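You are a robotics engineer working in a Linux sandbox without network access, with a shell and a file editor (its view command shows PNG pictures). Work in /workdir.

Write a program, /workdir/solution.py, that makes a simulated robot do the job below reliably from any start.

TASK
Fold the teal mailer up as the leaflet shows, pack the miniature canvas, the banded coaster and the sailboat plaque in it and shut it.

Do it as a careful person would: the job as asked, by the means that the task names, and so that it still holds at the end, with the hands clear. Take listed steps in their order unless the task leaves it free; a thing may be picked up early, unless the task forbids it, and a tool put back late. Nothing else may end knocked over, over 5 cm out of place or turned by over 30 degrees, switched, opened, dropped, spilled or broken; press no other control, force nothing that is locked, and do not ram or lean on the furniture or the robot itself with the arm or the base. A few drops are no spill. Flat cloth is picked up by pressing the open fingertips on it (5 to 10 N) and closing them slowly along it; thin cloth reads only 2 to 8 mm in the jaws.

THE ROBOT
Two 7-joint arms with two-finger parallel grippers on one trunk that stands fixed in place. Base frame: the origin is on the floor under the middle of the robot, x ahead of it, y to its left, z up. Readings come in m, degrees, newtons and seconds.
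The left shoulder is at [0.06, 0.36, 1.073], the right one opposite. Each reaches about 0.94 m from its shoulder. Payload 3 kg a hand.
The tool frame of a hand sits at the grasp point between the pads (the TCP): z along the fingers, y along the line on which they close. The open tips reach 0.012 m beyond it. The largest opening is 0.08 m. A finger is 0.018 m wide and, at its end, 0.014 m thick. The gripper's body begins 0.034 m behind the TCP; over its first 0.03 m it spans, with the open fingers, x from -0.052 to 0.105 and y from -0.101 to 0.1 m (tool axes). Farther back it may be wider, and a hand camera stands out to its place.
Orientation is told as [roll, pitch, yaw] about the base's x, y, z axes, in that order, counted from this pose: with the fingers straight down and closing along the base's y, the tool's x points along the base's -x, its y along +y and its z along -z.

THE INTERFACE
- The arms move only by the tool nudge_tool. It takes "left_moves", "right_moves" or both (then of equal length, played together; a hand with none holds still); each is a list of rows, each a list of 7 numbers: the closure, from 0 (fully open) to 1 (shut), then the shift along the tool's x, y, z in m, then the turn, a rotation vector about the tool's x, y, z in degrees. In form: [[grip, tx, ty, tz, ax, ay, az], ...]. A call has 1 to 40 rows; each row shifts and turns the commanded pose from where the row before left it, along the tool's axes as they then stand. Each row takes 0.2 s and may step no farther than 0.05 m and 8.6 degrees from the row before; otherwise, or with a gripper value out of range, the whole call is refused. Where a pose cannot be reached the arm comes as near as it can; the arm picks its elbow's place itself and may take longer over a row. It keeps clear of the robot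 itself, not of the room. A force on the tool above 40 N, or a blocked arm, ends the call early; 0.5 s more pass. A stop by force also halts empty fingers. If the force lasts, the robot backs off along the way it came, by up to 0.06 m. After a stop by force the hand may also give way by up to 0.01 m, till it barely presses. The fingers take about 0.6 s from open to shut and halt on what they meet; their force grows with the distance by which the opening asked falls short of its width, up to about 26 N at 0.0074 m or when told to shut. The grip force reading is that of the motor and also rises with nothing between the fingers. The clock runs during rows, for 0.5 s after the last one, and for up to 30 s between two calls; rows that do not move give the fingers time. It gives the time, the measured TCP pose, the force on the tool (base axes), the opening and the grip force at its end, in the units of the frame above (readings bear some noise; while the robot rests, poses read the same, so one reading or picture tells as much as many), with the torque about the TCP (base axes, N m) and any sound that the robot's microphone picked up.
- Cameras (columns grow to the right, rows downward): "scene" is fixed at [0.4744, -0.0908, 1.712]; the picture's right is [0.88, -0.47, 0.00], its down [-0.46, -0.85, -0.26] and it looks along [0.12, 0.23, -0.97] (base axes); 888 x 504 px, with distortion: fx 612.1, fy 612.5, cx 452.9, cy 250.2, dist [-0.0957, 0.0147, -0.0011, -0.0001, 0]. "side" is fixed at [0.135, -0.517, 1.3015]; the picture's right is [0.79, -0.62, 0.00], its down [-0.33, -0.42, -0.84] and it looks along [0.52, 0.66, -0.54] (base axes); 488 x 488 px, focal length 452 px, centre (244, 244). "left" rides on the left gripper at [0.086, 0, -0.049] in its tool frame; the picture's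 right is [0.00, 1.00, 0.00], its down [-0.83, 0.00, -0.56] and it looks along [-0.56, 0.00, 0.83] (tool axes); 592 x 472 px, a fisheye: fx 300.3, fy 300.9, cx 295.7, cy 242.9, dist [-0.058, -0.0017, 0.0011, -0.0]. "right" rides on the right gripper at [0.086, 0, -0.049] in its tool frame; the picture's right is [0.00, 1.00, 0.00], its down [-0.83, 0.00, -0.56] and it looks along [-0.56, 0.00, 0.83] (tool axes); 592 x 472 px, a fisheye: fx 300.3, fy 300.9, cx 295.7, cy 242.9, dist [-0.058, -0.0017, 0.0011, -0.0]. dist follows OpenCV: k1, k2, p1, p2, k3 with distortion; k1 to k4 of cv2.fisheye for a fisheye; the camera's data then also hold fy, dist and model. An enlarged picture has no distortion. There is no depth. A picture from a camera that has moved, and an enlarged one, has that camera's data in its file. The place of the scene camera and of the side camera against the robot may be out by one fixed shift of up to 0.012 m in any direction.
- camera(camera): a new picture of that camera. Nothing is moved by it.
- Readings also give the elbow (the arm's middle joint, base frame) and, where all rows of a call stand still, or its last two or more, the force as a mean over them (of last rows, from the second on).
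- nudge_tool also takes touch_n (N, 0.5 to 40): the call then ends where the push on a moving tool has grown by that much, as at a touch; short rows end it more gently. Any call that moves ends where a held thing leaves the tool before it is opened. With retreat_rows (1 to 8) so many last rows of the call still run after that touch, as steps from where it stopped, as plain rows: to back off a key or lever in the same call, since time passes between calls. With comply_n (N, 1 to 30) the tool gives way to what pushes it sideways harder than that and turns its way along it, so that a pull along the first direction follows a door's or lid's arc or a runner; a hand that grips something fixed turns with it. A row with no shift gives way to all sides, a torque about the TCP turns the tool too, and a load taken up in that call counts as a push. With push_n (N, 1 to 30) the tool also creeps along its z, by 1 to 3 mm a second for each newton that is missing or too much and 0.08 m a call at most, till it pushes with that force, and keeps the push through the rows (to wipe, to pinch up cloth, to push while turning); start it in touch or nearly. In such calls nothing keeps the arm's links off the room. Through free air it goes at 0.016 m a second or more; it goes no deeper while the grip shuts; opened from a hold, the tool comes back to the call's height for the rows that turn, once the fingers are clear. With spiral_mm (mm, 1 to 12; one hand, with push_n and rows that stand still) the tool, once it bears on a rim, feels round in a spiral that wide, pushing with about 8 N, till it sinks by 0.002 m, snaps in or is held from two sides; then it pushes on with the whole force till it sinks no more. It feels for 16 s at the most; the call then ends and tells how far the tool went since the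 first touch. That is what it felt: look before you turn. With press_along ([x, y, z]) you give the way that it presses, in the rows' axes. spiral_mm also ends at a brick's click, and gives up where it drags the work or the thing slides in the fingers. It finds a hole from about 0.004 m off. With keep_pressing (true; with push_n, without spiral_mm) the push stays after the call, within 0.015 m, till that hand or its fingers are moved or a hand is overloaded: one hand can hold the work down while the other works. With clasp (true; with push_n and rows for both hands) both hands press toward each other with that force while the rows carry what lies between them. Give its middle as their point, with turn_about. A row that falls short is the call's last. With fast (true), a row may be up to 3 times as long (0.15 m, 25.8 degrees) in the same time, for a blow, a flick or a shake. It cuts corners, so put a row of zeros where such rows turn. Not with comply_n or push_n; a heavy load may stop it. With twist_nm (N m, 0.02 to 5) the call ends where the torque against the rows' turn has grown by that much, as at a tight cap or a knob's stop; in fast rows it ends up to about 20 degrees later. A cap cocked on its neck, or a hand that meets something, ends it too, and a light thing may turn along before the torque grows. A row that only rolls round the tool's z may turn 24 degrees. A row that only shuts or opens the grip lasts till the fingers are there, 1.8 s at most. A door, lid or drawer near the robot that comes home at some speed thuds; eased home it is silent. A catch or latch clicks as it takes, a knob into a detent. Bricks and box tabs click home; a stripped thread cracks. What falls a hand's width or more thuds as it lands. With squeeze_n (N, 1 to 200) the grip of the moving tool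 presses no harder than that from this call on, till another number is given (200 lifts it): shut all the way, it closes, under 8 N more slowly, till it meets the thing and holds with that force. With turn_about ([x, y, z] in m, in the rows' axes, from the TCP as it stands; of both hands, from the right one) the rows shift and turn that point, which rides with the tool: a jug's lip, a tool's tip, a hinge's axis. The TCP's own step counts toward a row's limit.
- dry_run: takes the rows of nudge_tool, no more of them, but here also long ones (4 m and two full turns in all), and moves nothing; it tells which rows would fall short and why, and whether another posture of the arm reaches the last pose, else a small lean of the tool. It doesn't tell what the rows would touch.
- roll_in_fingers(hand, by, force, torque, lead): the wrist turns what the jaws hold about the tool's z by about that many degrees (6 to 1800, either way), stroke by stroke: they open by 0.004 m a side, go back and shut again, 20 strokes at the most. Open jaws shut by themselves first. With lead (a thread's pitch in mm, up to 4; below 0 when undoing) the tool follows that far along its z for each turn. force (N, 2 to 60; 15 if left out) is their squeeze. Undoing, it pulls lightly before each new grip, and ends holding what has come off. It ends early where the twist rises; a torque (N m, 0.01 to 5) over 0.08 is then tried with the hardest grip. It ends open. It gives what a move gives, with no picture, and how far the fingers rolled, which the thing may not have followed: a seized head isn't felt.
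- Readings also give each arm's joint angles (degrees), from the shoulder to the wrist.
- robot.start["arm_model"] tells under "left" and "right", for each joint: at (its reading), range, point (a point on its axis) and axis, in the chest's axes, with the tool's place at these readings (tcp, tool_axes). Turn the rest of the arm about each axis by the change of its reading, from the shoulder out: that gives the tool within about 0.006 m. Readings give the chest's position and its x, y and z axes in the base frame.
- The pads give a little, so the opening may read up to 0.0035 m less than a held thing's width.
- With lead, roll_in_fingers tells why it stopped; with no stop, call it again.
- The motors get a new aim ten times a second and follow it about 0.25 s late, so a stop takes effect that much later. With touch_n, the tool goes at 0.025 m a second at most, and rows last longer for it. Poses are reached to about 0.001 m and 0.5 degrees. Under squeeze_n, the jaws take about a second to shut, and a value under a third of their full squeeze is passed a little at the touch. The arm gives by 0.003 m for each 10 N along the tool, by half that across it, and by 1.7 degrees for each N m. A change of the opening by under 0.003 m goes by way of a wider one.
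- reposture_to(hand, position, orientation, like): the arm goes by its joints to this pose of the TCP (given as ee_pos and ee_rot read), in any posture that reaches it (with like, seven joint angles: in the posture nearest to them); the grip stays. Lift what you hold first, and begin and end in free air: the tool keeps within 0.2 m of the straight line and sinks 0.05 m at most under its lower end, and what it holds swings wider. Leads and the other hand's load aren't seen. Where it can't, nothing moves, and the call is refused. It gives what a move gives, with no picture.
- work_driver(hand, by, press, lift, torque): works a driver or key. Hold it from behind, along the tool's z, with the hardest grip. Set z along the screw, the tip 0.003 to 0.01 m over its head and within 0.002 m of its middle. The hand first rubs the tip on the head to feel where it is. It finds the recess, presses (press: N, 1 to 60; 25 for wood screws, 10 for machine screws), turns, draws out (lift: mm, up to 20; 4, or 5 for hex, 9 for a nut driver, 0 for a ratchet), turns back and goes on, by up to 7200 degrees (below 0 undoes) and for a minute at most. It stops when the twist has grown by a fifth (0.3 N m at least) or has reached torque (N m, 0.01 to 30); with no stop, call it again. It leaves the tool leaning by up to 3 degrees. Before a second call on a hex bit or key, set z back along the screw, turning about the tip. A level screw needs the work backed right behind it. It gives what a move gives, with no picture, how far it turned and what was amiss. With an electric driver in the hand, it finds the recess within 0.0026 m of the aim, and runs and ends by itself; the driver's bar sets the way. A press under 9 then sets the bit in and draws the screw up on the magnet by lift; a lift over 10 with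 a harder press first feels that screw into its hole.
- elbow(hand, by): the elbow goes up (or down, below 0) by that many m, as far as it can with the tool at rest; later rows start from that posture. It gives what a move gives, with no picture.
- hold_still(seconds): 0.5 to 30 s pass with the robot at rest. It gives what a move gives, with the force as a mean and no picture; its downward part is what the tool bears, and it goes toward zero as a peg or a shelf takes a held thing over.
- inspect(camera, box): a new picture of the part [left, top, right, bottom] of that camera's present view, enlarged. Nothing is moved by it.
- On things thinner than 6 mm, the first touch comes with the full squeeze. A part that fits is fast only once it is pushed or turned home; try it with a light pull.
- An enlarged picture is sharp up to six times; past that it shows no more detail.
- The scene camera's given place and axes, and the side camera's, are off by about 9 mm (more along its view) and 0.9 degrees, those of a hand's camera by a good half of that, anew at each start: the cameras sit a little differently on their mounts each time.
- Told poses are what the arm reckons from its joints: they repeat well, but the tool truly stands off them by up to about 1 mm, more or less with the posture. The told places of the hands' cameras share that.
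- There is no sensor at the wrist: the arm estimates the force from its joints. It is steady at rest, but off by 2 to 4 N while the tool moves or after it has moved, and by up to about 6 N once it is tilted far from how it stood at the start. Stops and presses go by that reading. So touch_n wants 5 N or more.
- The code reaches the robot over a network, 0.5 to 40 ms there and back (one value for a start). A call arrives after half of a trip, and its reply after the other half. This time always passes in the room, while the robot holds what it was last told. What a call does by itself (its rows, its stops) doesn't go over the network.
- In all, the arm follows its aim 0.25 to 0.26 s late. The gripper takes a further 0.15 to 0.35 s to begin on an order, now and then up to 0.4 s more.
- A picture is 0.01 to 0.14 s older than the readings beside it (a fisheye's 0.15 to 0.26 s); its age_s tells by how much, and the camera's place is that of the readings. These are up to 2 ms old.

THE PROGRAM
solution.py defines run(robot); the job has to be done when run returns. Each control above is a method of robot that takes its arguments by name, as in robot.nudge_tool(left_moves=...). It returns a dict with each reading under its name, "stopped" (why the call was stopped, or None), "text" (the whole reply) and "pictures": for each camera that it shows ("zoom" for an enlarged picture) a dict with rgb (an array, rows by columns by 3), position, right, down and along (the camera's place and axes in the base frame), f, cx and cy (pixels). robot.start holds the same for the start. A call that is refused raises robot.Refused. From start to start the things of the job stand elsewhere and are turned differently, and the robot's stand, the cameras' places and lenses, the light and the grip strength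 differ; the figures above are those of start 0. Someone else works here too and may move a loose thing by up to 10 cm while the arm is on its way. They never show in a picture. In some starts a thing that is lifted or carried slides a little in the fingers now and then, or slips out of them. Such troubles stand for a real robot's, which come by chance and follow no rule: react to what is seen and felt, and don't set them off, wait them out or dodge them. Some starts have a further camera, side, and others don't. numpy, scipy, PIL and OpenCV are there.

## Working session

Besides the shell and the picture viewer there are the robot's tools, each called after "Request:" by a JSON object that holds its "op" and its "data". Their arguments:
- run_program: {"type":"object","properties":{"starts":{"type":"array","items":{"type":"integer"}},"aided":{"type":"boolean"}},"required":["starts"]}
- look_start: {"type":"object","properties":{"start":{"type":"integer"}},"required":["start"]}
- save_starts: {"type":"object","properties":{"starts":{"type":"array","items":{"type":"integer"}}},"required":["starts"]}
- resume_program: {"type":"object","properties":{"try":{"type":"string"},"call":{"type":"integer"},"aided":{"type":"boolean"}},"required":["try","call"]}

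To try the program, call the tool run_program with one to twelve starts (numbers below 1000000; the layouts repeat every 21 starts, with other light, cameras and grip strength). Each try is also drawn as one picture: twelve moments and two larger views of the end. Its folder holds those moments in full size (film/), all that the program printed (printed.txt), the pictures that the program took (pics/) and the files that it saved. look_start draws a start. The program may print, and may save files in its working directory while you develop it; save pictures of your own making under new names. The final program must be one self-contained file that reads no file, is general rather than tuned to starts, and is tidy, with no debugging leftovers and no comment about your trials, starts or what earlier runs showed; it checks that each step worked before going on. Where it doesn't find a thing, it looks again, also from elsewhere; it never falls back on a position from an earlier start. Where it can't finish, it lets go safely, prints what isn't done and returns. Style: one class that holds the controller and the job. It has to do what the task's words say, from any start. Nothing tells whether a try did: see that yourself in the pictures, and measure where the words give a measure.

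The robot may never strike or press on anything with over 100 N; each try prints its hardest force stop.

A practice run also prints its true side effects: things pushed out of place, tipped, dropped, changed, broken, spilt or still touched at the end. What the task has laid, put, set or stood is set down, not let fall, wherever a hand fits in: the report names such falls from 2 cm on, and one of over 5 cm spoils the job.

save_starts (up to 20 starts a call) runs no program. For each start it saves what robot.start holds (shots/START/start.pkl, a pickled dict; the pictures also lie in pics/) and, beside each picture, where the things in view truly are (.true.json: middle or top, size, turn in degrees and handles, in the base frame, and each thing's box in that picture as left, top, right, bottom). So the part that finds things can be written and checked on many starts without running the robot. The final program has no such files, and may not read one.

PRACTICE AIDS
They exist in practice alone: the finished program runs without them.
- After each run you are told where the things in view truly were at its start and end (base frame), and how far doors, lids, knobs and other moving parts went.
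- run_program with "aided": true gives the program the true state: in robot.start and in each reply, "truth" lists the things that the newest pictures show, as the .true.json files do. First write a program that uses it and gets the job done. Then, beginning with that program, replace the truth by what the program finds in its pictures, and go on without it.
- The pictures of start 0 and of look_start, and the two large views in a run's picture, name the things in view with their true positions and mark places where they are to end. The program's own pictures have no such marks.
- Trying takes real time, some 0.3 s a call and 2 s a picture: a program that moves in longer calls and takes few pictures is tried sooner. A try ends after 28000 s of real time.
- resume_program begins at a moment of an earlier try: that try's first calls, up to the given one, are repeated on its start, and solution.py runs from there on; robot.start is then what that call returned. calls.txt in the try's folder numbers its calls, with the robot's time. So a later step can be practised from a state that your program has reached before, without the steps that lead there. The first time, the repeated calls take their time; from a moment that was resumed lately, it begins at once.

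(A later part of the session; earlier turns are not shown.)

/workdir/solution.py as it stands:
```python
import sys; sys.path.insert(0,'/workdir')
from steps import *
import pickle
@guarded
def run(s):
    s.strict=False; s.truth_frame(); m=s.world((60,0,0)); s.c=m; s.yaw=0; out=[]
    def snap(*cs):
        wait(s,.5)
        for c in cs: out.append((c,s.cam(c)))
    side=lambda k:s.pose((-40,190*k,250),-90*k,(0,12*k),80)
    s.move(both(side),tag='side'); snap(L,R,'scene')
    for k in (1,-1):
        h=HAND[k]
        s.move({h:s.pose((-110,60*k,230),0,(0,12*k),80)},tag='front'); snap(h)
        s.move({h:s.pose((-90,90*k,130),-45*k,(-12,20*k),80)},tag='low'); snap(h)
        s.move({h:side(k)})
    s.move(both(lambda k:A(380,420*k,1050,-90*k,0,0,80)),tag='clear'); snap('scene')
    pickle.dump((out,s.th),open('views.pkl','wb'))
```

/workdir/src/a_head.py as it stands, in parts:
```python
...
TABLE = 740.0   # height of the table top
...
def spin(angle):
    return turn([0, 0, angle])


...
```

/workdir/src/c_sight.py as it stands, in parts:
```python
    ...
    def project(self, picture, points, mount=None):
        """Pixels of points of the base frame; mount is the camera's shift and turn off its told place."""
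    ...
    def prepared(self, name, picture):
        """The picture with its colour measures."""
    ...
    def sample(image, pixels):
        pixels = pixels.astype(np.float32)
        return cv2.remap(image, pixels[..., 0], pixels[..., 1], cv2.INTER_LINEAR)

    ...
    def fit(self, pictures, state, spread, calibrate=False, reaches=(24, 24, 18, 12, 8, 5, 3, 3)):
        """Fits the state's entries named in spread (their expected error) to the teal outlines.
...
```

View /workdir/v/a.png

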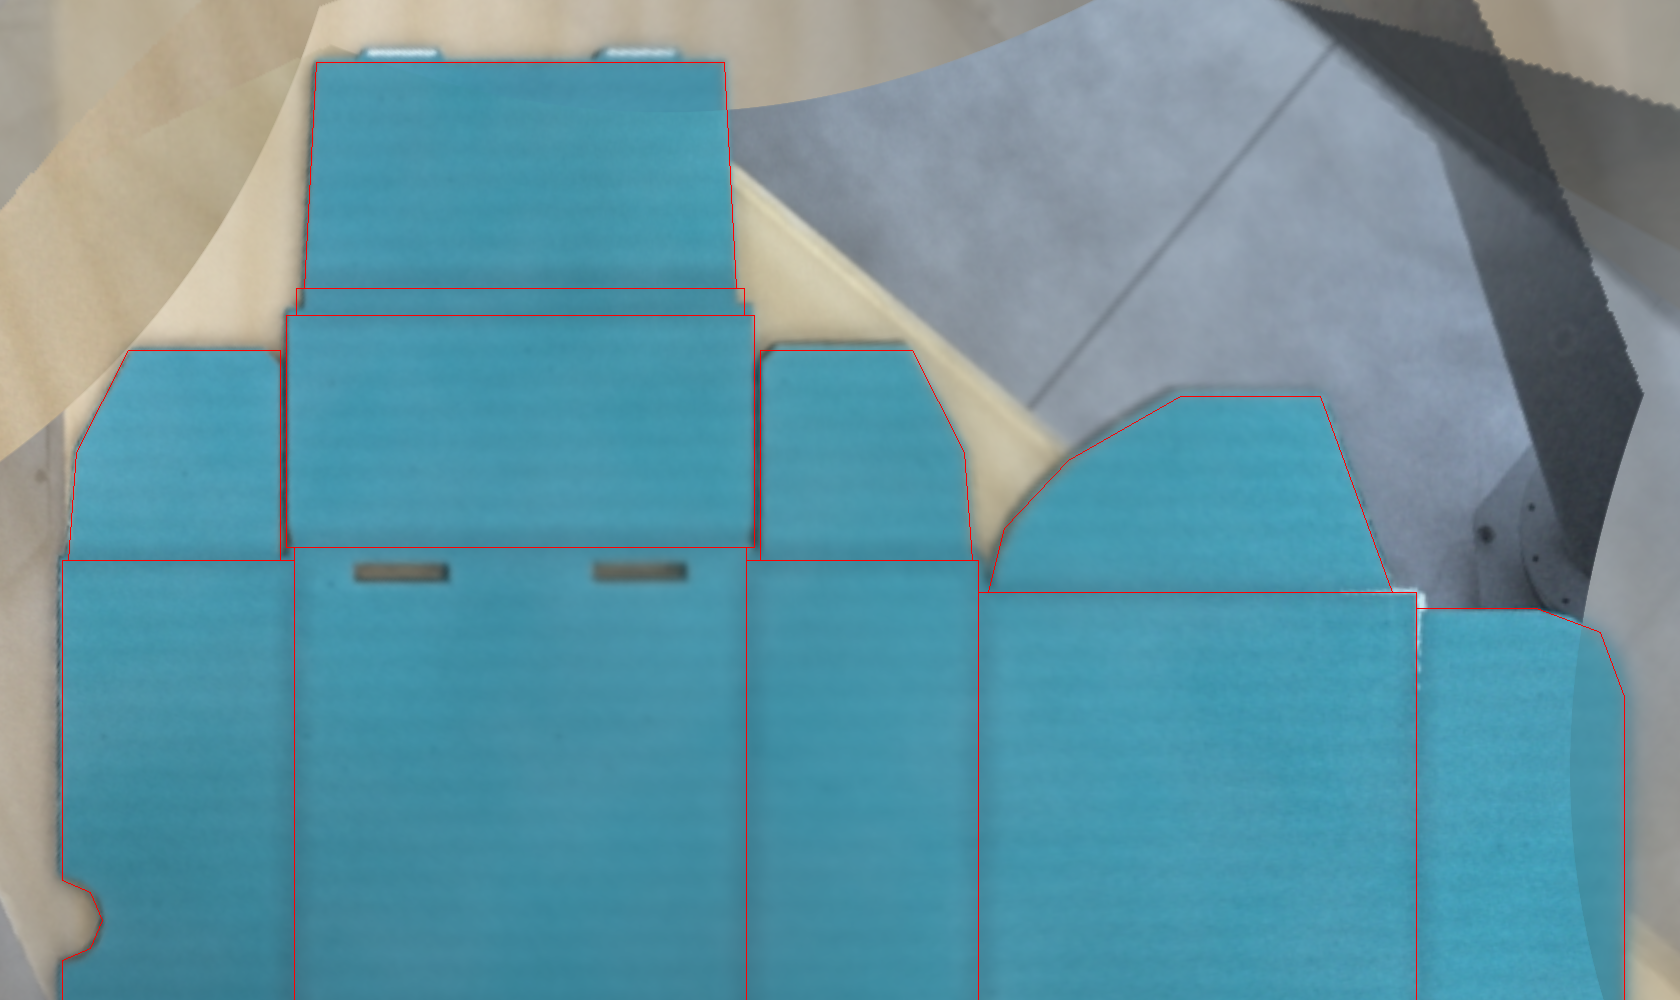

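```bash
cd /workdir
cat > t.py <<'E'
import pickle,time,sys
exec(open('src/a_head.py').read()+'class S:\n'+open('src/c_sight.py').read())
rows=[]
for n in (11,5,16,19):
    out,th=pickle.load(open(f'runs/093_start{n}/views.pkl','rb')); s=S(); s.mounts={c:np.zeros(6) for c in ('left','right','scene')}
    P=[s.prepared(c,p) for c,p in out]; m=th['teal mailer']; st=dict(x=m['centre'][0]*1000,y=m['centre'][1]*1000,yaw=m['yaw']+90)
    st,sc=s.fit(P,st,dict(x=15,y=15,yaw=5),True); row=[]
    for p in (P[1],P[-1]):
      for nme,z in (('miniature canvas',17),('banded coaster',16),('sailboat plaque',18)):
        t=th[nme]; X,Y=np.meshgrid(np.arange(-50,50,.4),np.arange(40,-40,-.4)); W=np.c_[X.ravel(),Y.ravel(),0*X.ravel()+z]@spin(t['yaw']).T+[t['centre'][0]*1000,t['centre'][1]*1000,TABLE]
        row.append(s.sample(p['rgb'],s.project(p,W).reshape(X.shape+(2,))))
    rows.append(np.hstack(row))
cv2.imwrite('v/a.png',np.vstack(rows)[...,::-1])
E
python3 t.py
```

```text
(no output)
```

View /workdir/v/a.png

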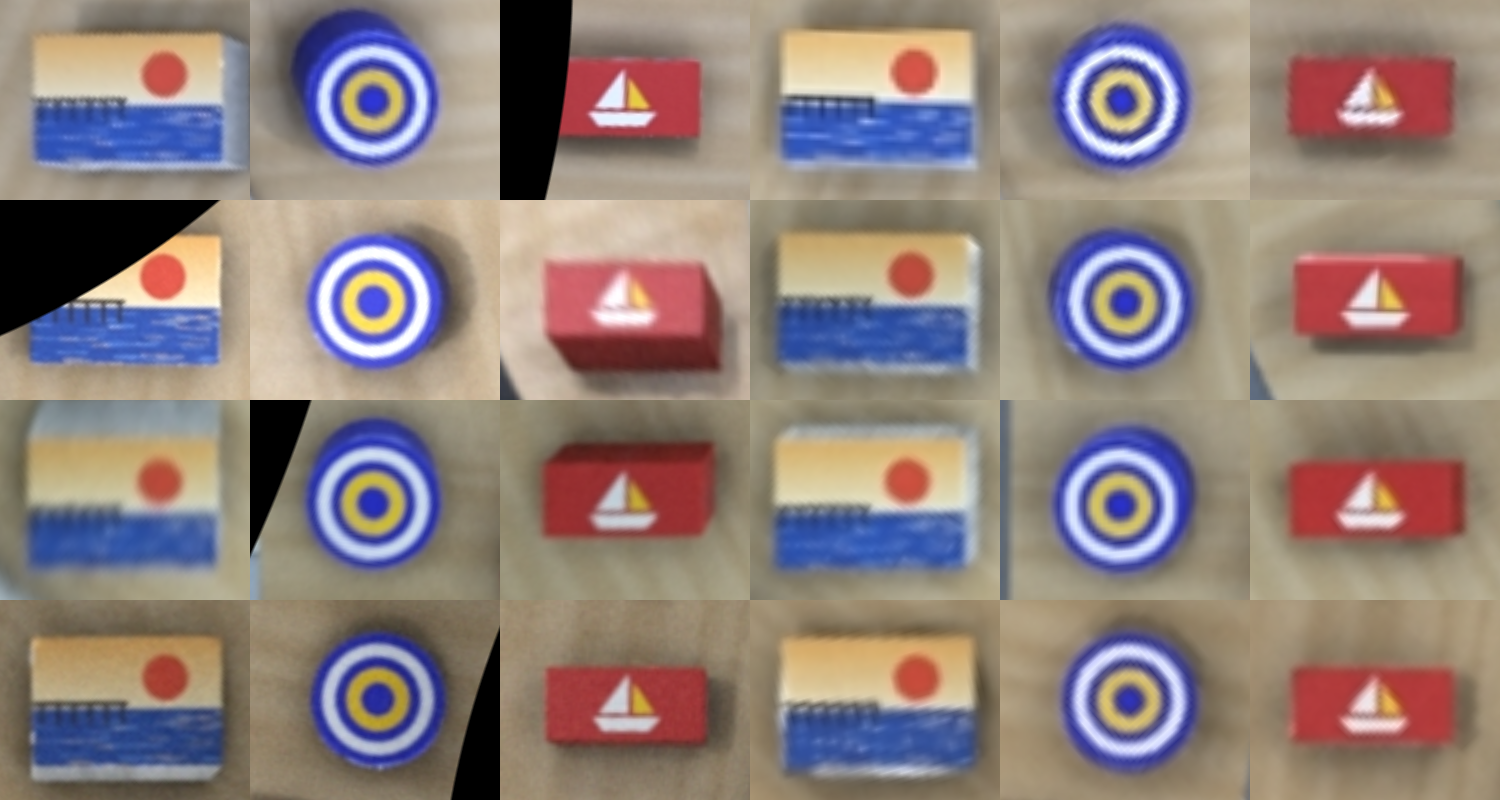

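```bash
cd /workdir; ls runs/077_start11; for r in 052 054 058 061 075 077 079 080; do echo "== $r"; cut -c1-170 runs/${r}_start11/printed.txt | head -24; done | cut -c1-170 | head -130
```

```text
calls.txt
film
film.png
pics
printed.txt
solution.py
== 052
[31] pinch |R [-63 -59 33] F[-1 1 1] op2.8 q[ 48 28 1 134 -80 0 38] | F=78 M[-1, 0, 1] 0/0
[34] pull |R [-57 -59 34] F[-2 1 5] op2.8 q[ 16 32 32 137 -48 8 -1] | F=90 M[0, 0, 2] 0/0
[37] over |L [188 84 67] F[-1 1 1] op0.0 q[ -1 25 13 127 14 35 -180] | M[0, 0, 2] 0/0
[54] B held |L [191 86 5] F[ 2 2 15] op0.0 q[ 0 34 12 124 14 28 -181] |R [157 -59 110] F[-1 -2 13] op2.8 q[ -6 54 53 94 -20 58 -43] | F=-25 M[103, -1, 41] 1/136
[64] down |L [190 329 191] F[-2 0 0] op0.0 q[ -14 7 -1 130 14 47 -153] |R [-59 -59 34] F[-2 -2 18] op2.8 q[ 10 35 37 136 -59 11 6] | F=89 B=65 lid=2 M[-2, 0, 1] 0/0
== 054
[75] open |R [-68 -59 32] F[-2 0 -1] op49.6 q[ 35 32 12 125 -101 11 53] | F=46 M[-2, 1, 2] 0/0
[78] arc |R [-1 23 44] F[-9 -1 8] op49.8 q[ 34 41 18 109 -67 23 17] | F=138 B=66 eLF=-3 eRF=-3 lid=2 M[-1, 2, 1] 0/0
[84] F held |R [ 3 23 39] F[-8 -1 9] op49.8 q[ 34 41 18 109 -68 23 17] | F=145 eLF=-18 eRF=-18 M[-1, 2, 1] 0/0
[86] F set |R [-50 20 111] F[-3 -1 -2] op49.3 q[ 34 28 22 119 -62 26 17] | F=83 eLF=-4 eRF=-4 M[-1, 2, 2] 0/0
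[88] behind |R [ 54 -119 25] F[-1 0 0] op60.5 q[ -6 48 34 125 -50 -4 -7] | M[0, 0, 2] 0/0
[94] eB held |R [ 23 -51 54] F[-3 0 -2] op60.5 q[ 33 34 10 125 -18 0 34] | eRB=118 M[0, 0, 1] 0/0
[96] eB set |R [ 13 -132 99] F[-2 0 -2] op60.5 q[-10 32 39 140 -38 -10 10] | eRB=66 M[0, 0, 2] 0/0
[105] eF held |R [-22 -90 34] F[-2 -2 -1] op0.0 q[ 17 33 26 130 -19 13 56] | F=88 Ro=-2 eRF=127 M[8, 5, 4] 3/1
[106] eF set |R [ -45 -127 91] F[-1 0 -1] op0.0 q[ 3 22 38 140 -14 16 52] | eRF=71 M[8, 5, 2] 2/0
[118] behind |L [ 54 119 26] F[-1 -1 0] op59.9 q[ -6 24 15 140 78 23 -137] | Ro=-0 M[0, 0, 2] 0/0
[124] eB held |L [22 52 54] F[-3 0 0] op59.9 q[ 5 19 22 143 90 4 -86] | F=79 B=69 eLB=116 M[0, 0, 2] 0/0
[126] eB set |L [ 12 131 99] F[-3 -2 0] op59.9 q[ -8 5 15 152 79 28 -114] | eLB=65 M[0, 0, 2] 0/0
[135] eF held |L [-26 90 37] F[-2 1 1] op0.0 q[ 7 15 14 154 48 10 -24] | F=87 Ro=2 eLF=125 M[2, 0, 4] -1/2
[137] eF set |L [-48 126 92] F[-2 0 0] op0.0 q[ 4 -1 12 162 40 18 -19] | F=78 Ro=-0 eLF=70 M[2, 0, 2] -1/0
[138] end |L [-48 126 92] F[ 0 -1 0] op0.0 q[ 4 -1 12 162 40 18 -19] |R [ 1 -170 98] F[ 0 1 -2] op79.8 q[-26 35 57 134 -38 24 -34] | M[2, 0, 2] -1/0
== 058
[144] pinch |L [-65 33 34] F[-1 -2 0] op2.8 q[ 44 19 -7 144 138 4 -188] | F=75 B=68 eLF=70 eLB=65 eRF=71 M[1, 2, 2] 2/0
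[146] rolled |L [-56 48 53] F[-3 -2 2] op2.8 q[ 11 12 11 153 85 26 -148] | F=88 Lo=16 M[2, 7, 29] 0/16
[147] at |R [ 0 -175 99] F[-2 1 -2] op59.6 q[-48 65 67 144 -2 0 -1] | eRB=66 M[2, 7, 29] 0/16
[148] pinch |R [ 0 -175 100] F[-3 1 -2] op2.5 q[-48 64 67 144 -2 1 -1] | Ro=5 Rt=6 Ri=6 eLF=72 M[2, 7, 29] 0/16
[149] raise |L [-57 39 45] F[-2 1 2] op2.8 |R [ 1 -175 84] F[-1 -1 -2] op2.5 | Lo=8 Ro=15 Rt=13 Ri=11 eLF=70 M[1, 2, 15] 0/8
[150] raise |L [-56 35 36] F[-3 3 2] op3.4 |R [ 1 -170 65] F[ 1 -3 -1] op2.5 | F=85 Lo=3 Ro=27 Rt=17 eRF=74 M[4, 2, 2] 0/0
[151] raise |L [-57 34 35] F[-2 6 3] op2.8 |R [ -1 -145 87] F[ 1 -4 2] op2.5 | F=90 Ro=47 Ri=9 eRF=87 M[0, 3, 1] 1/0
[152] raise |L [-57 34 35] F[-3 9 4] op2.8 |R [ 0 -116 101] F[-1 -5 9] op2.5 | B=66 Ro=68 Rt=13 Ri=5 eRB=79 M[0, 2, 1] 1/0
[154] raise |L [-57 32 35] F[0 7 2] op2.8 |R [ 0 -92 105] F[-2 -1 13] op2.5 | Ro=88 Rt=6 Ri=-2 eRF=89 eRB=89 M[1, 1, 1] 1/0
[156] free |L [-56 29 35] F[-1 -1 1] op2.8 q[ -2 18 31 155 43 4 -103] |R [ -1 -138 85] F[0 0 0] op40.0 q[ -2 28 40 135 8 11 23] | Ro=51 Ri=2 eRF=86 eRB=69 M[1, -4, 2] 0/0
== 061
[183] start |L [ 21 109 47] F[-3 -1 9] op0.0 |R [ 1 -79 47] F[-1 0 1] op37.8 | Ro=87 Rt=40 Ri=80 eLF=70 eLB=64 eRF=89 eRB=89 wR=-2 M[0, 0, 1] 0/0
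[185] fork |R [ 0 -79 35] F[-1 2 2] op31.9 | F=85 Ro=90 Rt=51 Ri=90 M[1, 0, 1] 0/0
[186] fork |R [ 0 -84 28] F[-1 1 1] op24.1 | B=91 Rt=53 Ri=108 eLB=66 M[1, 1, 1] 0/0
[188] fork |R [ 0 -88 26] F[0 2 1] op17.4 | Ri=116 eLB=64 M[1, -1, 1] 0/0
[189] fork |R [ 0 -90 25] F[0 1 0] op12.6 | Ri=122 M[0, -1, 2] 0/0
[191] fork |R [ 0 -91 26] F[ 0 -2 0] op8.7 | Rt=57 M[1, -1, 2] 0/0
[192] open |L [ 21 109 46] F[-2 0 7] op0.0 |R [ -1 -87 26] F[-1 2 1] op23.8 | Rt=51 Ri=112 M[1, 0, 1] -1/0
[193] up |L [ 20 108 43] F[-2 -1 7] op0.0 |R [ -1 -87 86] F[-2 -1 0] op24.1 | Lo=15 Ro=86 Rt=39 Ri=104 M[0, -15, 25] 2/15
[194] free |L [ 20 109 100] F[-1 -1 -1] op0.0 |R [ -1 -87 86] F[-1 0 -1] op24.1 | B=84 Lo=4 Lt=2 M[-5, -9, 29] 1/12
== 075
[189] start |L [ 21 110 46] F[-1 -2 7] op0.0 |R [ -1 -89 25] F[0 1 0] op12.6 | Ro=90 Rt=52 Ri=122 eLF=70 eLB=63 eRF=90 wR=-3 M[0, 0, 2] 0/0
29.9 0.0087 [ 0. -2.  0.] [90.5, 57.7, 121.7] [86.91, 4.13] False [75, 75, 89.9, 75]
30.2 0.0087 [-1.  0.  0.] [90.5, 58.5, 121.0] [86.97, 4.05] False [75, 91.3, 89.9, 89.9]
7.1 0.009 [-1.  1.  0.] [90.4, 59.1, 120.2] [86.73, 4.0] False [75, 91.3, 90.0, 90.0]
7.3 0.009 [-2. -2. 13.] [90.4, 60.8, 118.7] [86.83, 3.82] False [75, 91.3, 90.0, 90.0]
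7.4 0.0092 [-4. -5. 19.] [90.3, 64.0, 115.7] [86.87, 3.5] False [75, 91.3, 89.8, 89.8]
7.4 0.0092 [-4. -4. 19.] [90.1, 67.8, 112.2] [87.0, 3.11] False [75, 91.3, 89.6, 89.6]
8.2 0.0092 [-4. -5. 21.] [89.9, 73.0, 107.2] [87.0, 2.55] False [75, 91.3, 89.5, 89.5]
8.2 0.0095 [-5. -5. 24.] [89.9, 80.7, 99.7] [87.0, 1.66] True [75, 91.3, 89.5, 89.5]
8.3 0.0095 [-6. -7. 27.] [90.0, 81.8, 98.6] [86.98, 1.52] False [75, 91.3, 89.6, 89.6]
== 077
[ 0. 83. 44.] 2.5 0.0249 [-1. -2.  3.] [88.3, 90.9, 46.4] [47.0, 17.5] False
[250] None |L [ 0 87 44] F[-1 -3 2] op20.4 | F=90 Lo=88 Lt=90 Li=61 Ro=90 Rt=82 Ri=98 eLF=89 eRF=90 eRB=90 M[0, 0, 2] 0/0 stopped in row 2 (left hand): the held thing lef
[ 0. 87. 44.] 1.6 0.0204 [-1. -3.  2.] [88.5, 90.3, 61.2] [58.5, 8.6] False
[ 0. 89. 45.] 11.8 0.014 [-1. -4.  1.] [88.9, 90.2, 73.1] [69.6, 3.5] False
[-0. 90. 44.] 29.9 0.0134 [ 1. -2.  3.] [90.0, 86.1, 77.5] [69.9, 3.4] False
[-0. 90. 43.] 2.5 0.0188 [-1. -1. -0.] [89.2, 84.9, 68.1] [59.9, 8.0] False
[-0. 90. 24.] 4.9 0.0193 [-1.  0.  1.] [88.9, 84.6, 81.2] [72.1, 3.4] False
[ 0. 90. 25.] 30.4 0.009 [-2. -0.  0.] [90.0, 70.3, 109.8] [87.0, 2.8] False
[ 0. 90. 24.] 29.9 0.009 [ 1. -1.  3.] [90.0, 70.4, 109.7] [87.0, 2.8] False
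[268] push |L [ 1 90 16] F[-7 -1 20] op9.5 | B=84 Lt=85 Li=96 M[1, 0, 2] 0/0
True
[270] up |L [ 1 90 81] F[ 0 -1 0] op30.5 | M[0, 0, 1] 0/0
== 079
[286] grip |R [ 159 -232 3] F[0 0 0] op52.1 | Lo=90 Lt=85 Ro=90 Rt=82 Ri=98 eRB=90 M[0, 0, 1] 0/0
[289] lifted |R [ 158 -232 32] F[ 0 0 -1] op52.1 | M[0, 0, 1] 0/0
[294] down |R [ 7 -35 12] F[0 0 1] op52.1 | F=89 B=84 Li=94 eRF=90 lid=2 M[0, 0, 1] 0/0
[295] open |R [ 7 -35 12] F[ 0 -1 2] op61.9 | M[0, 2, 1] 0/0
banded coaster [  7. -35.  11.] 83.0 0
[299] pushed |R [-15 -36 12] F[-1 1 0] op0.0 | eLF=90 M[0, 2, 1] 0/0
[ 20. -35.  11.]
[306] grip |R [ -30 -279 3] F[0 1 0] op63.3 | M[0, 2, 1] 0/0
[308] lifted |R [ -30 -279 32] F[0 0 0] op63.3 | M[0, 2, 1] 0/0
[313] down |R [-24 -30 14] F[0 0 1] op63.3 | M[0, 2, 1] 0/0
[314] open |R [-24 -29 13] F[-1 0 4] op72.2 | M[0, 2, 1] 0/0
sailboat plaque [-24. -32.  12.] 91.0 0
[322] grip |R [ 189 -318 2] F[ 0 0 -1] op51.5 | M[0, 2, 1] 0/0
[324] lifted |R [ 189 -318 33] F[ 0 0 -2] op51.5 | M[0, 2, 1] 0/0
[330] down |R [ 4 37 12] F[-1 0 -1] op51.5 | M[0, 2, 1] 0/0
[331] open |R [ 4 36 12] F[-1 0 -1] op60.2 | M[0, 2, 1] 0/0
miniature canvas [ 4. 35. 11.] 180.0 0
== 080
[348] at |L [ 66 107 124] F[-1 -1 -1] op50.4 q[ 125 -31 -117 137 16 29 -99] |R [ 67 -107 124] F[-1 1 -2] op49.8 q[ -4 27 36 124 43 24 -100] | Lo=90 Lt=85 Li=94 Ro=90 Rt=8
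[350] pinch |L [ 67 107 122] F[-1 -1 0] op2.8 q[ 125 -31 -117 137 16 29 -98] |R [ 66 -106 122] F[-1 1 -1] op2.5 q[ -3 28 36 124 42 24 -99] | eLB=89 M[0, 1, 2] 0/0
[352] bent |L [ 47 97 124] F[-2 -6 0] op2.8 q[ 132 -28 -109 152 44 -17 -70] |R [ 47 -97 124] F[-2 3 2] op2.8 q[ 17 26 32 128 73 -15 -72] | wL=52 wR=50 M[0, 0, 2] -1/0
[356] free |L [ 48 129 161] F[-2 0 0] op29.7 q[105 -22 -95 149 32 15 -89] |R [ 48 -128 160] F[-2 2 -2] op29.7 q[ -5 17 42 135 58 10 -87] | wL=23 wR=23 M[2, -1, 1] -1/0
[358] in |L [ 34 131 131] F[-3 0 0] op0.0 |R [ 34 -132 130] F[-2 2 -1] op0.0 | eLF=90 M[2, 0, 1] -1/0
[359] in |L [ 23 119 131] F[-3 0 0] op0.0 |R [ 24 -119 130] F[-2 2 -2] op0.0 | M[2, 0, 1] -1/0
[360] in |L [ 21 103 131] F[-4 -1 0] op0.0 |R [ 20 -103 130] F[-2 0 -2] op0.0 | M[2, 0, 1] -1/0
[361] in |L [ 23 90 130] F[-3 -1 -1] op0.0 |R [ 23 -89 131] F[-2 0 -2] op0.0 | M[2, 0, 1] -1/0
[362] in |L [ 26 82 130] F[-2 -1 -1] op0.0 |R [ 25 -83 130] F[-2 1 -1] op0.0 | M[2, 0, 1] -1/0
[363] lid |L [ 7 83 121] F[-2 1 5] op0.0 |R [ 6 -82 123] F[-3 1 7] op0.0 | M[3, 0, 3] -1/2
[364] lid |L [ -9 82 103] F[-4 1 2] op0.0 |R [ -9 -82 101] F[-1 -1 4] op0.0 | lid=30 wL=34 wR=36 M[18, 0, 1] -1/0
[365] lid |L [-16 86 90] F[ 1 5 19] op0.0 |R [-16 -86 90] F[ 4 -9 19] op0.0 | F=89 Lt=91 Li=88 Rt=91 Ri=89 lid=36 M[18, 0, 1] -1/0
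[366] None |L [-16 88 87] F[-2 1 3] op8.7 err[ 7.8 6.1 15.8 -0.3 -2.5 -1.3] |R [-15 -88 88] F[0 0 1] op0.0 err[ 8.5 -6.1 17.1 0.1 -2.1 0.9] | lid=33 wL=37 M[22, 0, 1] -2/
[366] lid |L [-16 88 87] F[-2 1 3] op8.7 |R [-15 -88 88] F[0 0 1] op0.0 | B=84 M[22, 0, 1] -2/0
[369] off |L [-24 162 129] F[-2 -1 0] op0.0 |R [ -24 -162 130] F[-1 3 -4] op0.0 | eRF=90 wL=23 wR=23 M[20, 1, 1] -2/0
```

```bash
cd /workdir; for r in 052 054 058 059 060 061 075 076 077 079 080; do echo "== $r"; tail -n +5 runs/${r}_start11/solution.py | cut -c1-330; done; cut -c1-190 runs/076_start11/printed.txt | head -24
```

```text
== 052
    s.cam('scene'); s.cam('right'); s.truth_frame(); back_wall(s)
== 054
    s.cam('scene'); s.cam('right'); s.truth_frame(); recrease(s)
    s.cam('scene'); s.truth_frame(); ears(s,-1); s.cam('right')
    s.lift(L,80); s.move({R:s.pose((0,-178,90),45,(0,-15),80)}); s.cam('scene'); s.truth_frame(); hold_chain(s,-1,16); ears(s,1); s.cam('left'); s.lift(R,100); s.cam('scene'); s.show('end')
== 058
    s.cam('scene'); s.cam('left'); s.truth_frame(); raise_chain(s,-1)
== 059
    s.cam('scene'); s.cam('left'); s.cam('right'); s.truth_frame(); k=-1; h,o=R,L; W=side_poses(s,k)
    s.move({h:[chain_pose(s,k,55,60,50,40),W['back'][-2][0],W['back'][-1][0]],o:[hold_front(s,-k,-8,40),hold_front(s,-k,-8,40,120),hold_front(s,-k,-8,40,120)]}); s.cam('scene'); s.cam(h); s.show('free'); s.truth_frame()
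    hold_ear(s,-k); s.truth_frame(); W=side_poses(s,k); s.joints=False
    for n in ('fold','over','fork'):
        for p,_ in W[n]: s.move({h:p},60); s.cam(h); s.show(n,[h])
== 060
    s.cam('scene'); s.cam('left'); s.truth_frame(); k=-1; h,o=R,L
    raise_chain(s,k); s.truth_frame(); push_over(s,k)
    s.move({o:[hold_front(s,-k,-5,40),hold_front(s,-k,-5,40,120)]}); s.cam(h); s.show('free'); s.truth_frame()
    hold_ear(s,-k); s.cam(h); s.show('all')
== 061
    s.cam('scene'); s.cam('left'); s.cam('right'); s.truth_frame(); k=-1; h,o=R,L; s.joints=False; s.show('start')
    pad=lambda y,z,lean,gap:s.pose((0,y*k,z),0,(-6,lean*k),gap,(0,k*gap/2,TIP))
    for p in (pad(96,34,4,32),pad(96,28,0,24),pad(96,26,0,17),pad(95,26,0,12),s.pose((0,90*k,26),0,(-6,0),0)): s.move({h:[p,p]},40); s.cam(h); s.cam(o); s.show('fork',[h])
    s.move({h:pad(100,26,0,24)}); s.cam(h); s.show('open'); s.lift(h,60); s.cam(h); s.show('up'); s.lift(o,60); s.cam(h); s.cam('scene'); s.show('free')
== 075
    s.cam('scene'); s.cam('left'); s.cam('right'); s.truth_frame(); k=-1; h,o=R,L; s.joints=False; s.show('start')
    def rep(r):
        s.cam(h); s.cam(o); a=np.cumsum([s.ang('RL'[k>0]+x) for x in 'oti']); t=A(93.3,1.5)+58*cs(a[0])+6.8*cs(a[1])+58.95*cs(a[2])
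        print(r[h+'_gripper_force'],r[h+'_opening'],np.round(r[h+'_wrist_force']),[s.ang('RL'[k>0]+x) for x in 'oti'],t.round(2).tolist(),'click' in r['text'],[s.ang(x) for x in ('F','B','eRF','eRB')])
    s.gap[h]=0
    rep(s.move({h:[s.where(h)]*6},squeeze_n=200))
    s.lift(o,30); rep(s.move({h:[s.where(h)]*6}))
    rep(s.move({h:[s.where(h)]*6},squeeze_n=7))
    for f in (15,18,20,22,25,28): rep(s.move({h:[s.where(h)]*10},push_n=f))
== 076
    s.cam('left'); s.cam('right'); s.truth_frame(); s.joints=False
    p=s.where(R); p[6]=30; s.move({R:[s.raised(p,3)]*2},squeeze_n=200)
    s.move({L:[s.raised(s.where(L),30),s.pose((-30,200,150),0,(-5,25),60)],R:[s.raised(s.where(R),70)]*2}); s.cam('scene'); s.cam(R); s.truth_frame(); s.show('free')
    k=1; h,o=L,R
    s.move({o:[hold_front(s,-k,0,50,120),hold_front(s,-k,0,50)]}); s.move({o:hold_front(s,-k,0)}); s.c[1]=95; s.c[0]=480; s.yaw=0; s.move({o:hold_front(s,-k,0)},80); s.cam('scene'); s.show('moved'); s.truth_frame()
    raise_chain(s,k); s.truth_frame(); push_over(s,k); fork(s,k); latch(s,k)
    s.move({o:[hold_front(s,-k,0,40),hold_front(s,-k,0,40,140)]}); s.cam(o); s.cam(h); s.cam('scene'); s.show('free')
== 077
    s.cam('scene'); s.cam('left'); s.cam('right'); s.truth_frame(); k=1; h,o=L,R; s.joints=False; s.gap[h]=38
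    def rep(r):
        s.cam(h); a=np.cumsum([s.ang('RL'[k>0]+x) for x in 'oti']); t=A(93.3,1.5)+58*cs(a[0])+6.8*cs(a[1])+58.95*cs(a[2])
        print(s.tip(h).round(),r[h+'_gripper_force'],r[h+'_opening'],np.round(r[h+'_wrist_force']),[s.ang('RL'[k>0]+x) for x in 'oti'],t.round(1).tolist(),'click' in r['text'])
    pad=lambda y,z,lean,gap:s.pose((0,y*k,z),0,(-4,lean*k),gap,(0,k*gap/2,TIP)); P=lambda z,gap:s.pose((0,90*k,z),0,(-3,0),gap)
    for p in (pad(96,44,4,26),pad(96,44,0,17),pad(96,44,0,12)): rep(s.move({h:[p,p]},25))
    s.move({o:hold_front(s,-k,0,40)})
    rep(s.move({h:[P(44,0)]*8}))
    rep(s.move({h:[P(44,20)]*2}))
    rep(s.move({h:[P(24,20)]},25))
    for i in range(2): rep(s.move({h:[P(24,0)]*8}))
    latch(s,k)
== 079
    s.cam('left'); s.cam('scene'); s.truth_frame(); s.joints=False
    s.move({L:[s.pose((-10,100,130),0,(-5,10),60),s.pose((-30,330,200),0,(0,10),60)]})
    s.move({R:hold_front(s,-1)}); s.c[:2]=480,190; s.yaw=0; s.move({R:hold_front(s,-1)},80)
    s.move({R:[hold_front(s,-1,0,40)]*2+[hold_front(s,-1,0,40,130)]}); s.move({R:s.pose((-90,-400,200),0)}); s.cam('scene'); s.truth_frame()
    pack(s,'banded coaster',54,None,7,-36); pack(s,'sailboat plaque',64,90,-24,-30); pack(s,'miniature canvas',52,0,4,37)
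    s.cam(R); s.cam('scene')
== 080
    s.cam('left'); s.cam('scene'); s.truth_frame()
    shift(s,-1,480,100)
    s.move({R:s.pose((-20,-220,200),90,(0,-20),50),L:s.pose((20,240,220),-90,(0,20),50)})
    wings(s)
[214] free |L [-30 201 150] F[-3 -1 0] op60.2 |R [ 1 -91 77] F[ 0 -1 0] op30.5 | F=85 B=90 Ro=90 Rt=84 Ri=95 eRF=90 eRB=90 lid=2 M[0, 0, 1] 0/0
[221] moved |L [-52 251 150] F[-2 -1 0] op60.2 |R [-57 -55 36] F[-1 0 0] op2.8 | F=90 eLF=70 M[0, -1, 2] 0/0
[224] rolled |R [-57 -66 45] F[-2 2 2] op2.8 | M[0, -5, 27] 0/16
[227] pinch |L [ 0 177 90] F[-4 -5 0] op2.8 | Lt=7 Li=8 eLB=64 M[0, -4, 27] 0/16
[234] raised |L [ 0 96 103] F[-1 3 4] op4.2 |R [-56 -56 35] F[-1 -4 0] op2.8 | Lo=62 Lt=50 Li=-2 Rt=82 Ri=98 eLF=87 eLB=84 M[1, -5, 1] 0/0
[235] free |L [ 1 125 97] F[0 1 3] op4.2 | Lo=46 eLB=80 M[1, -5, 2] 0/0
[236] free |L [ 0 150 84] F[0 2 3] op3.9 | Lo=31 Lt=48 Li=-3 eLB=73 M[0, -5, 2] 0/0
[237] free |L [ -2 147 83] F[-2 -1 1] op40.0 | Lt=45 Li=-1 eLF=84 M[0, -3, 2] 0/0
[239] free |L [ 0 180 117] F[-2 -3 -2] op50.1 | B=83 M[0, -3, 2] 0/0
[242] over |L [ 2 198 49] F[-2 1 -1] op50.1 | M[1, 0, 2] 0/0
[243] over |L [ 0 164 65] F[-2 0 -1] op50.1 | Lo=41 Lt=57 Li=2 eLB=78 M[0, 0, 2] 0/0
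[244] over |L [ 2 129 73] F[-3 1 0] op49.8 | Lo=60 Lt=63 eLF=87 eLB=84 M[1, 0, 2] 0/0
[245] over |L [ 1 102 66] F[ 0 0 -1] op50.1 | Lo=75 Lt=70 Li=4 eLB=87 M[1, 0, 2] 0/0
[246] over |L [ 0 78 53] F[-2 0 2] op42.0 | Lo=88 Lt=84 Li=7 eLF=89 eLB=89 M[1, 0, 2] 0/0
[248] over |L [ 0 77 46] F[-2 0 2] op38.1 | Lt=89 Li=26 M[1, 0, 2] 0/0
[251] fork |L [ 1 86 29] F[-5 -5 22] op16.5 err[ 0.8 -3.4 8. -0.2 -0.4 0.8] | Lt=83 Li=84 M[1, 0, 1] -1/0
[252] None |L [ 2 88 29] F[-3 1 5] op9.2 err[ 1.6 -2.1 7.6 -0.3 -0.1 0.6] | Lt=71 Li=109 M[1, -2, 2] 0/0 stopped in row 3 (left hand): the force on the tool passed its limit at 40 N (the rea
STOPPED
```

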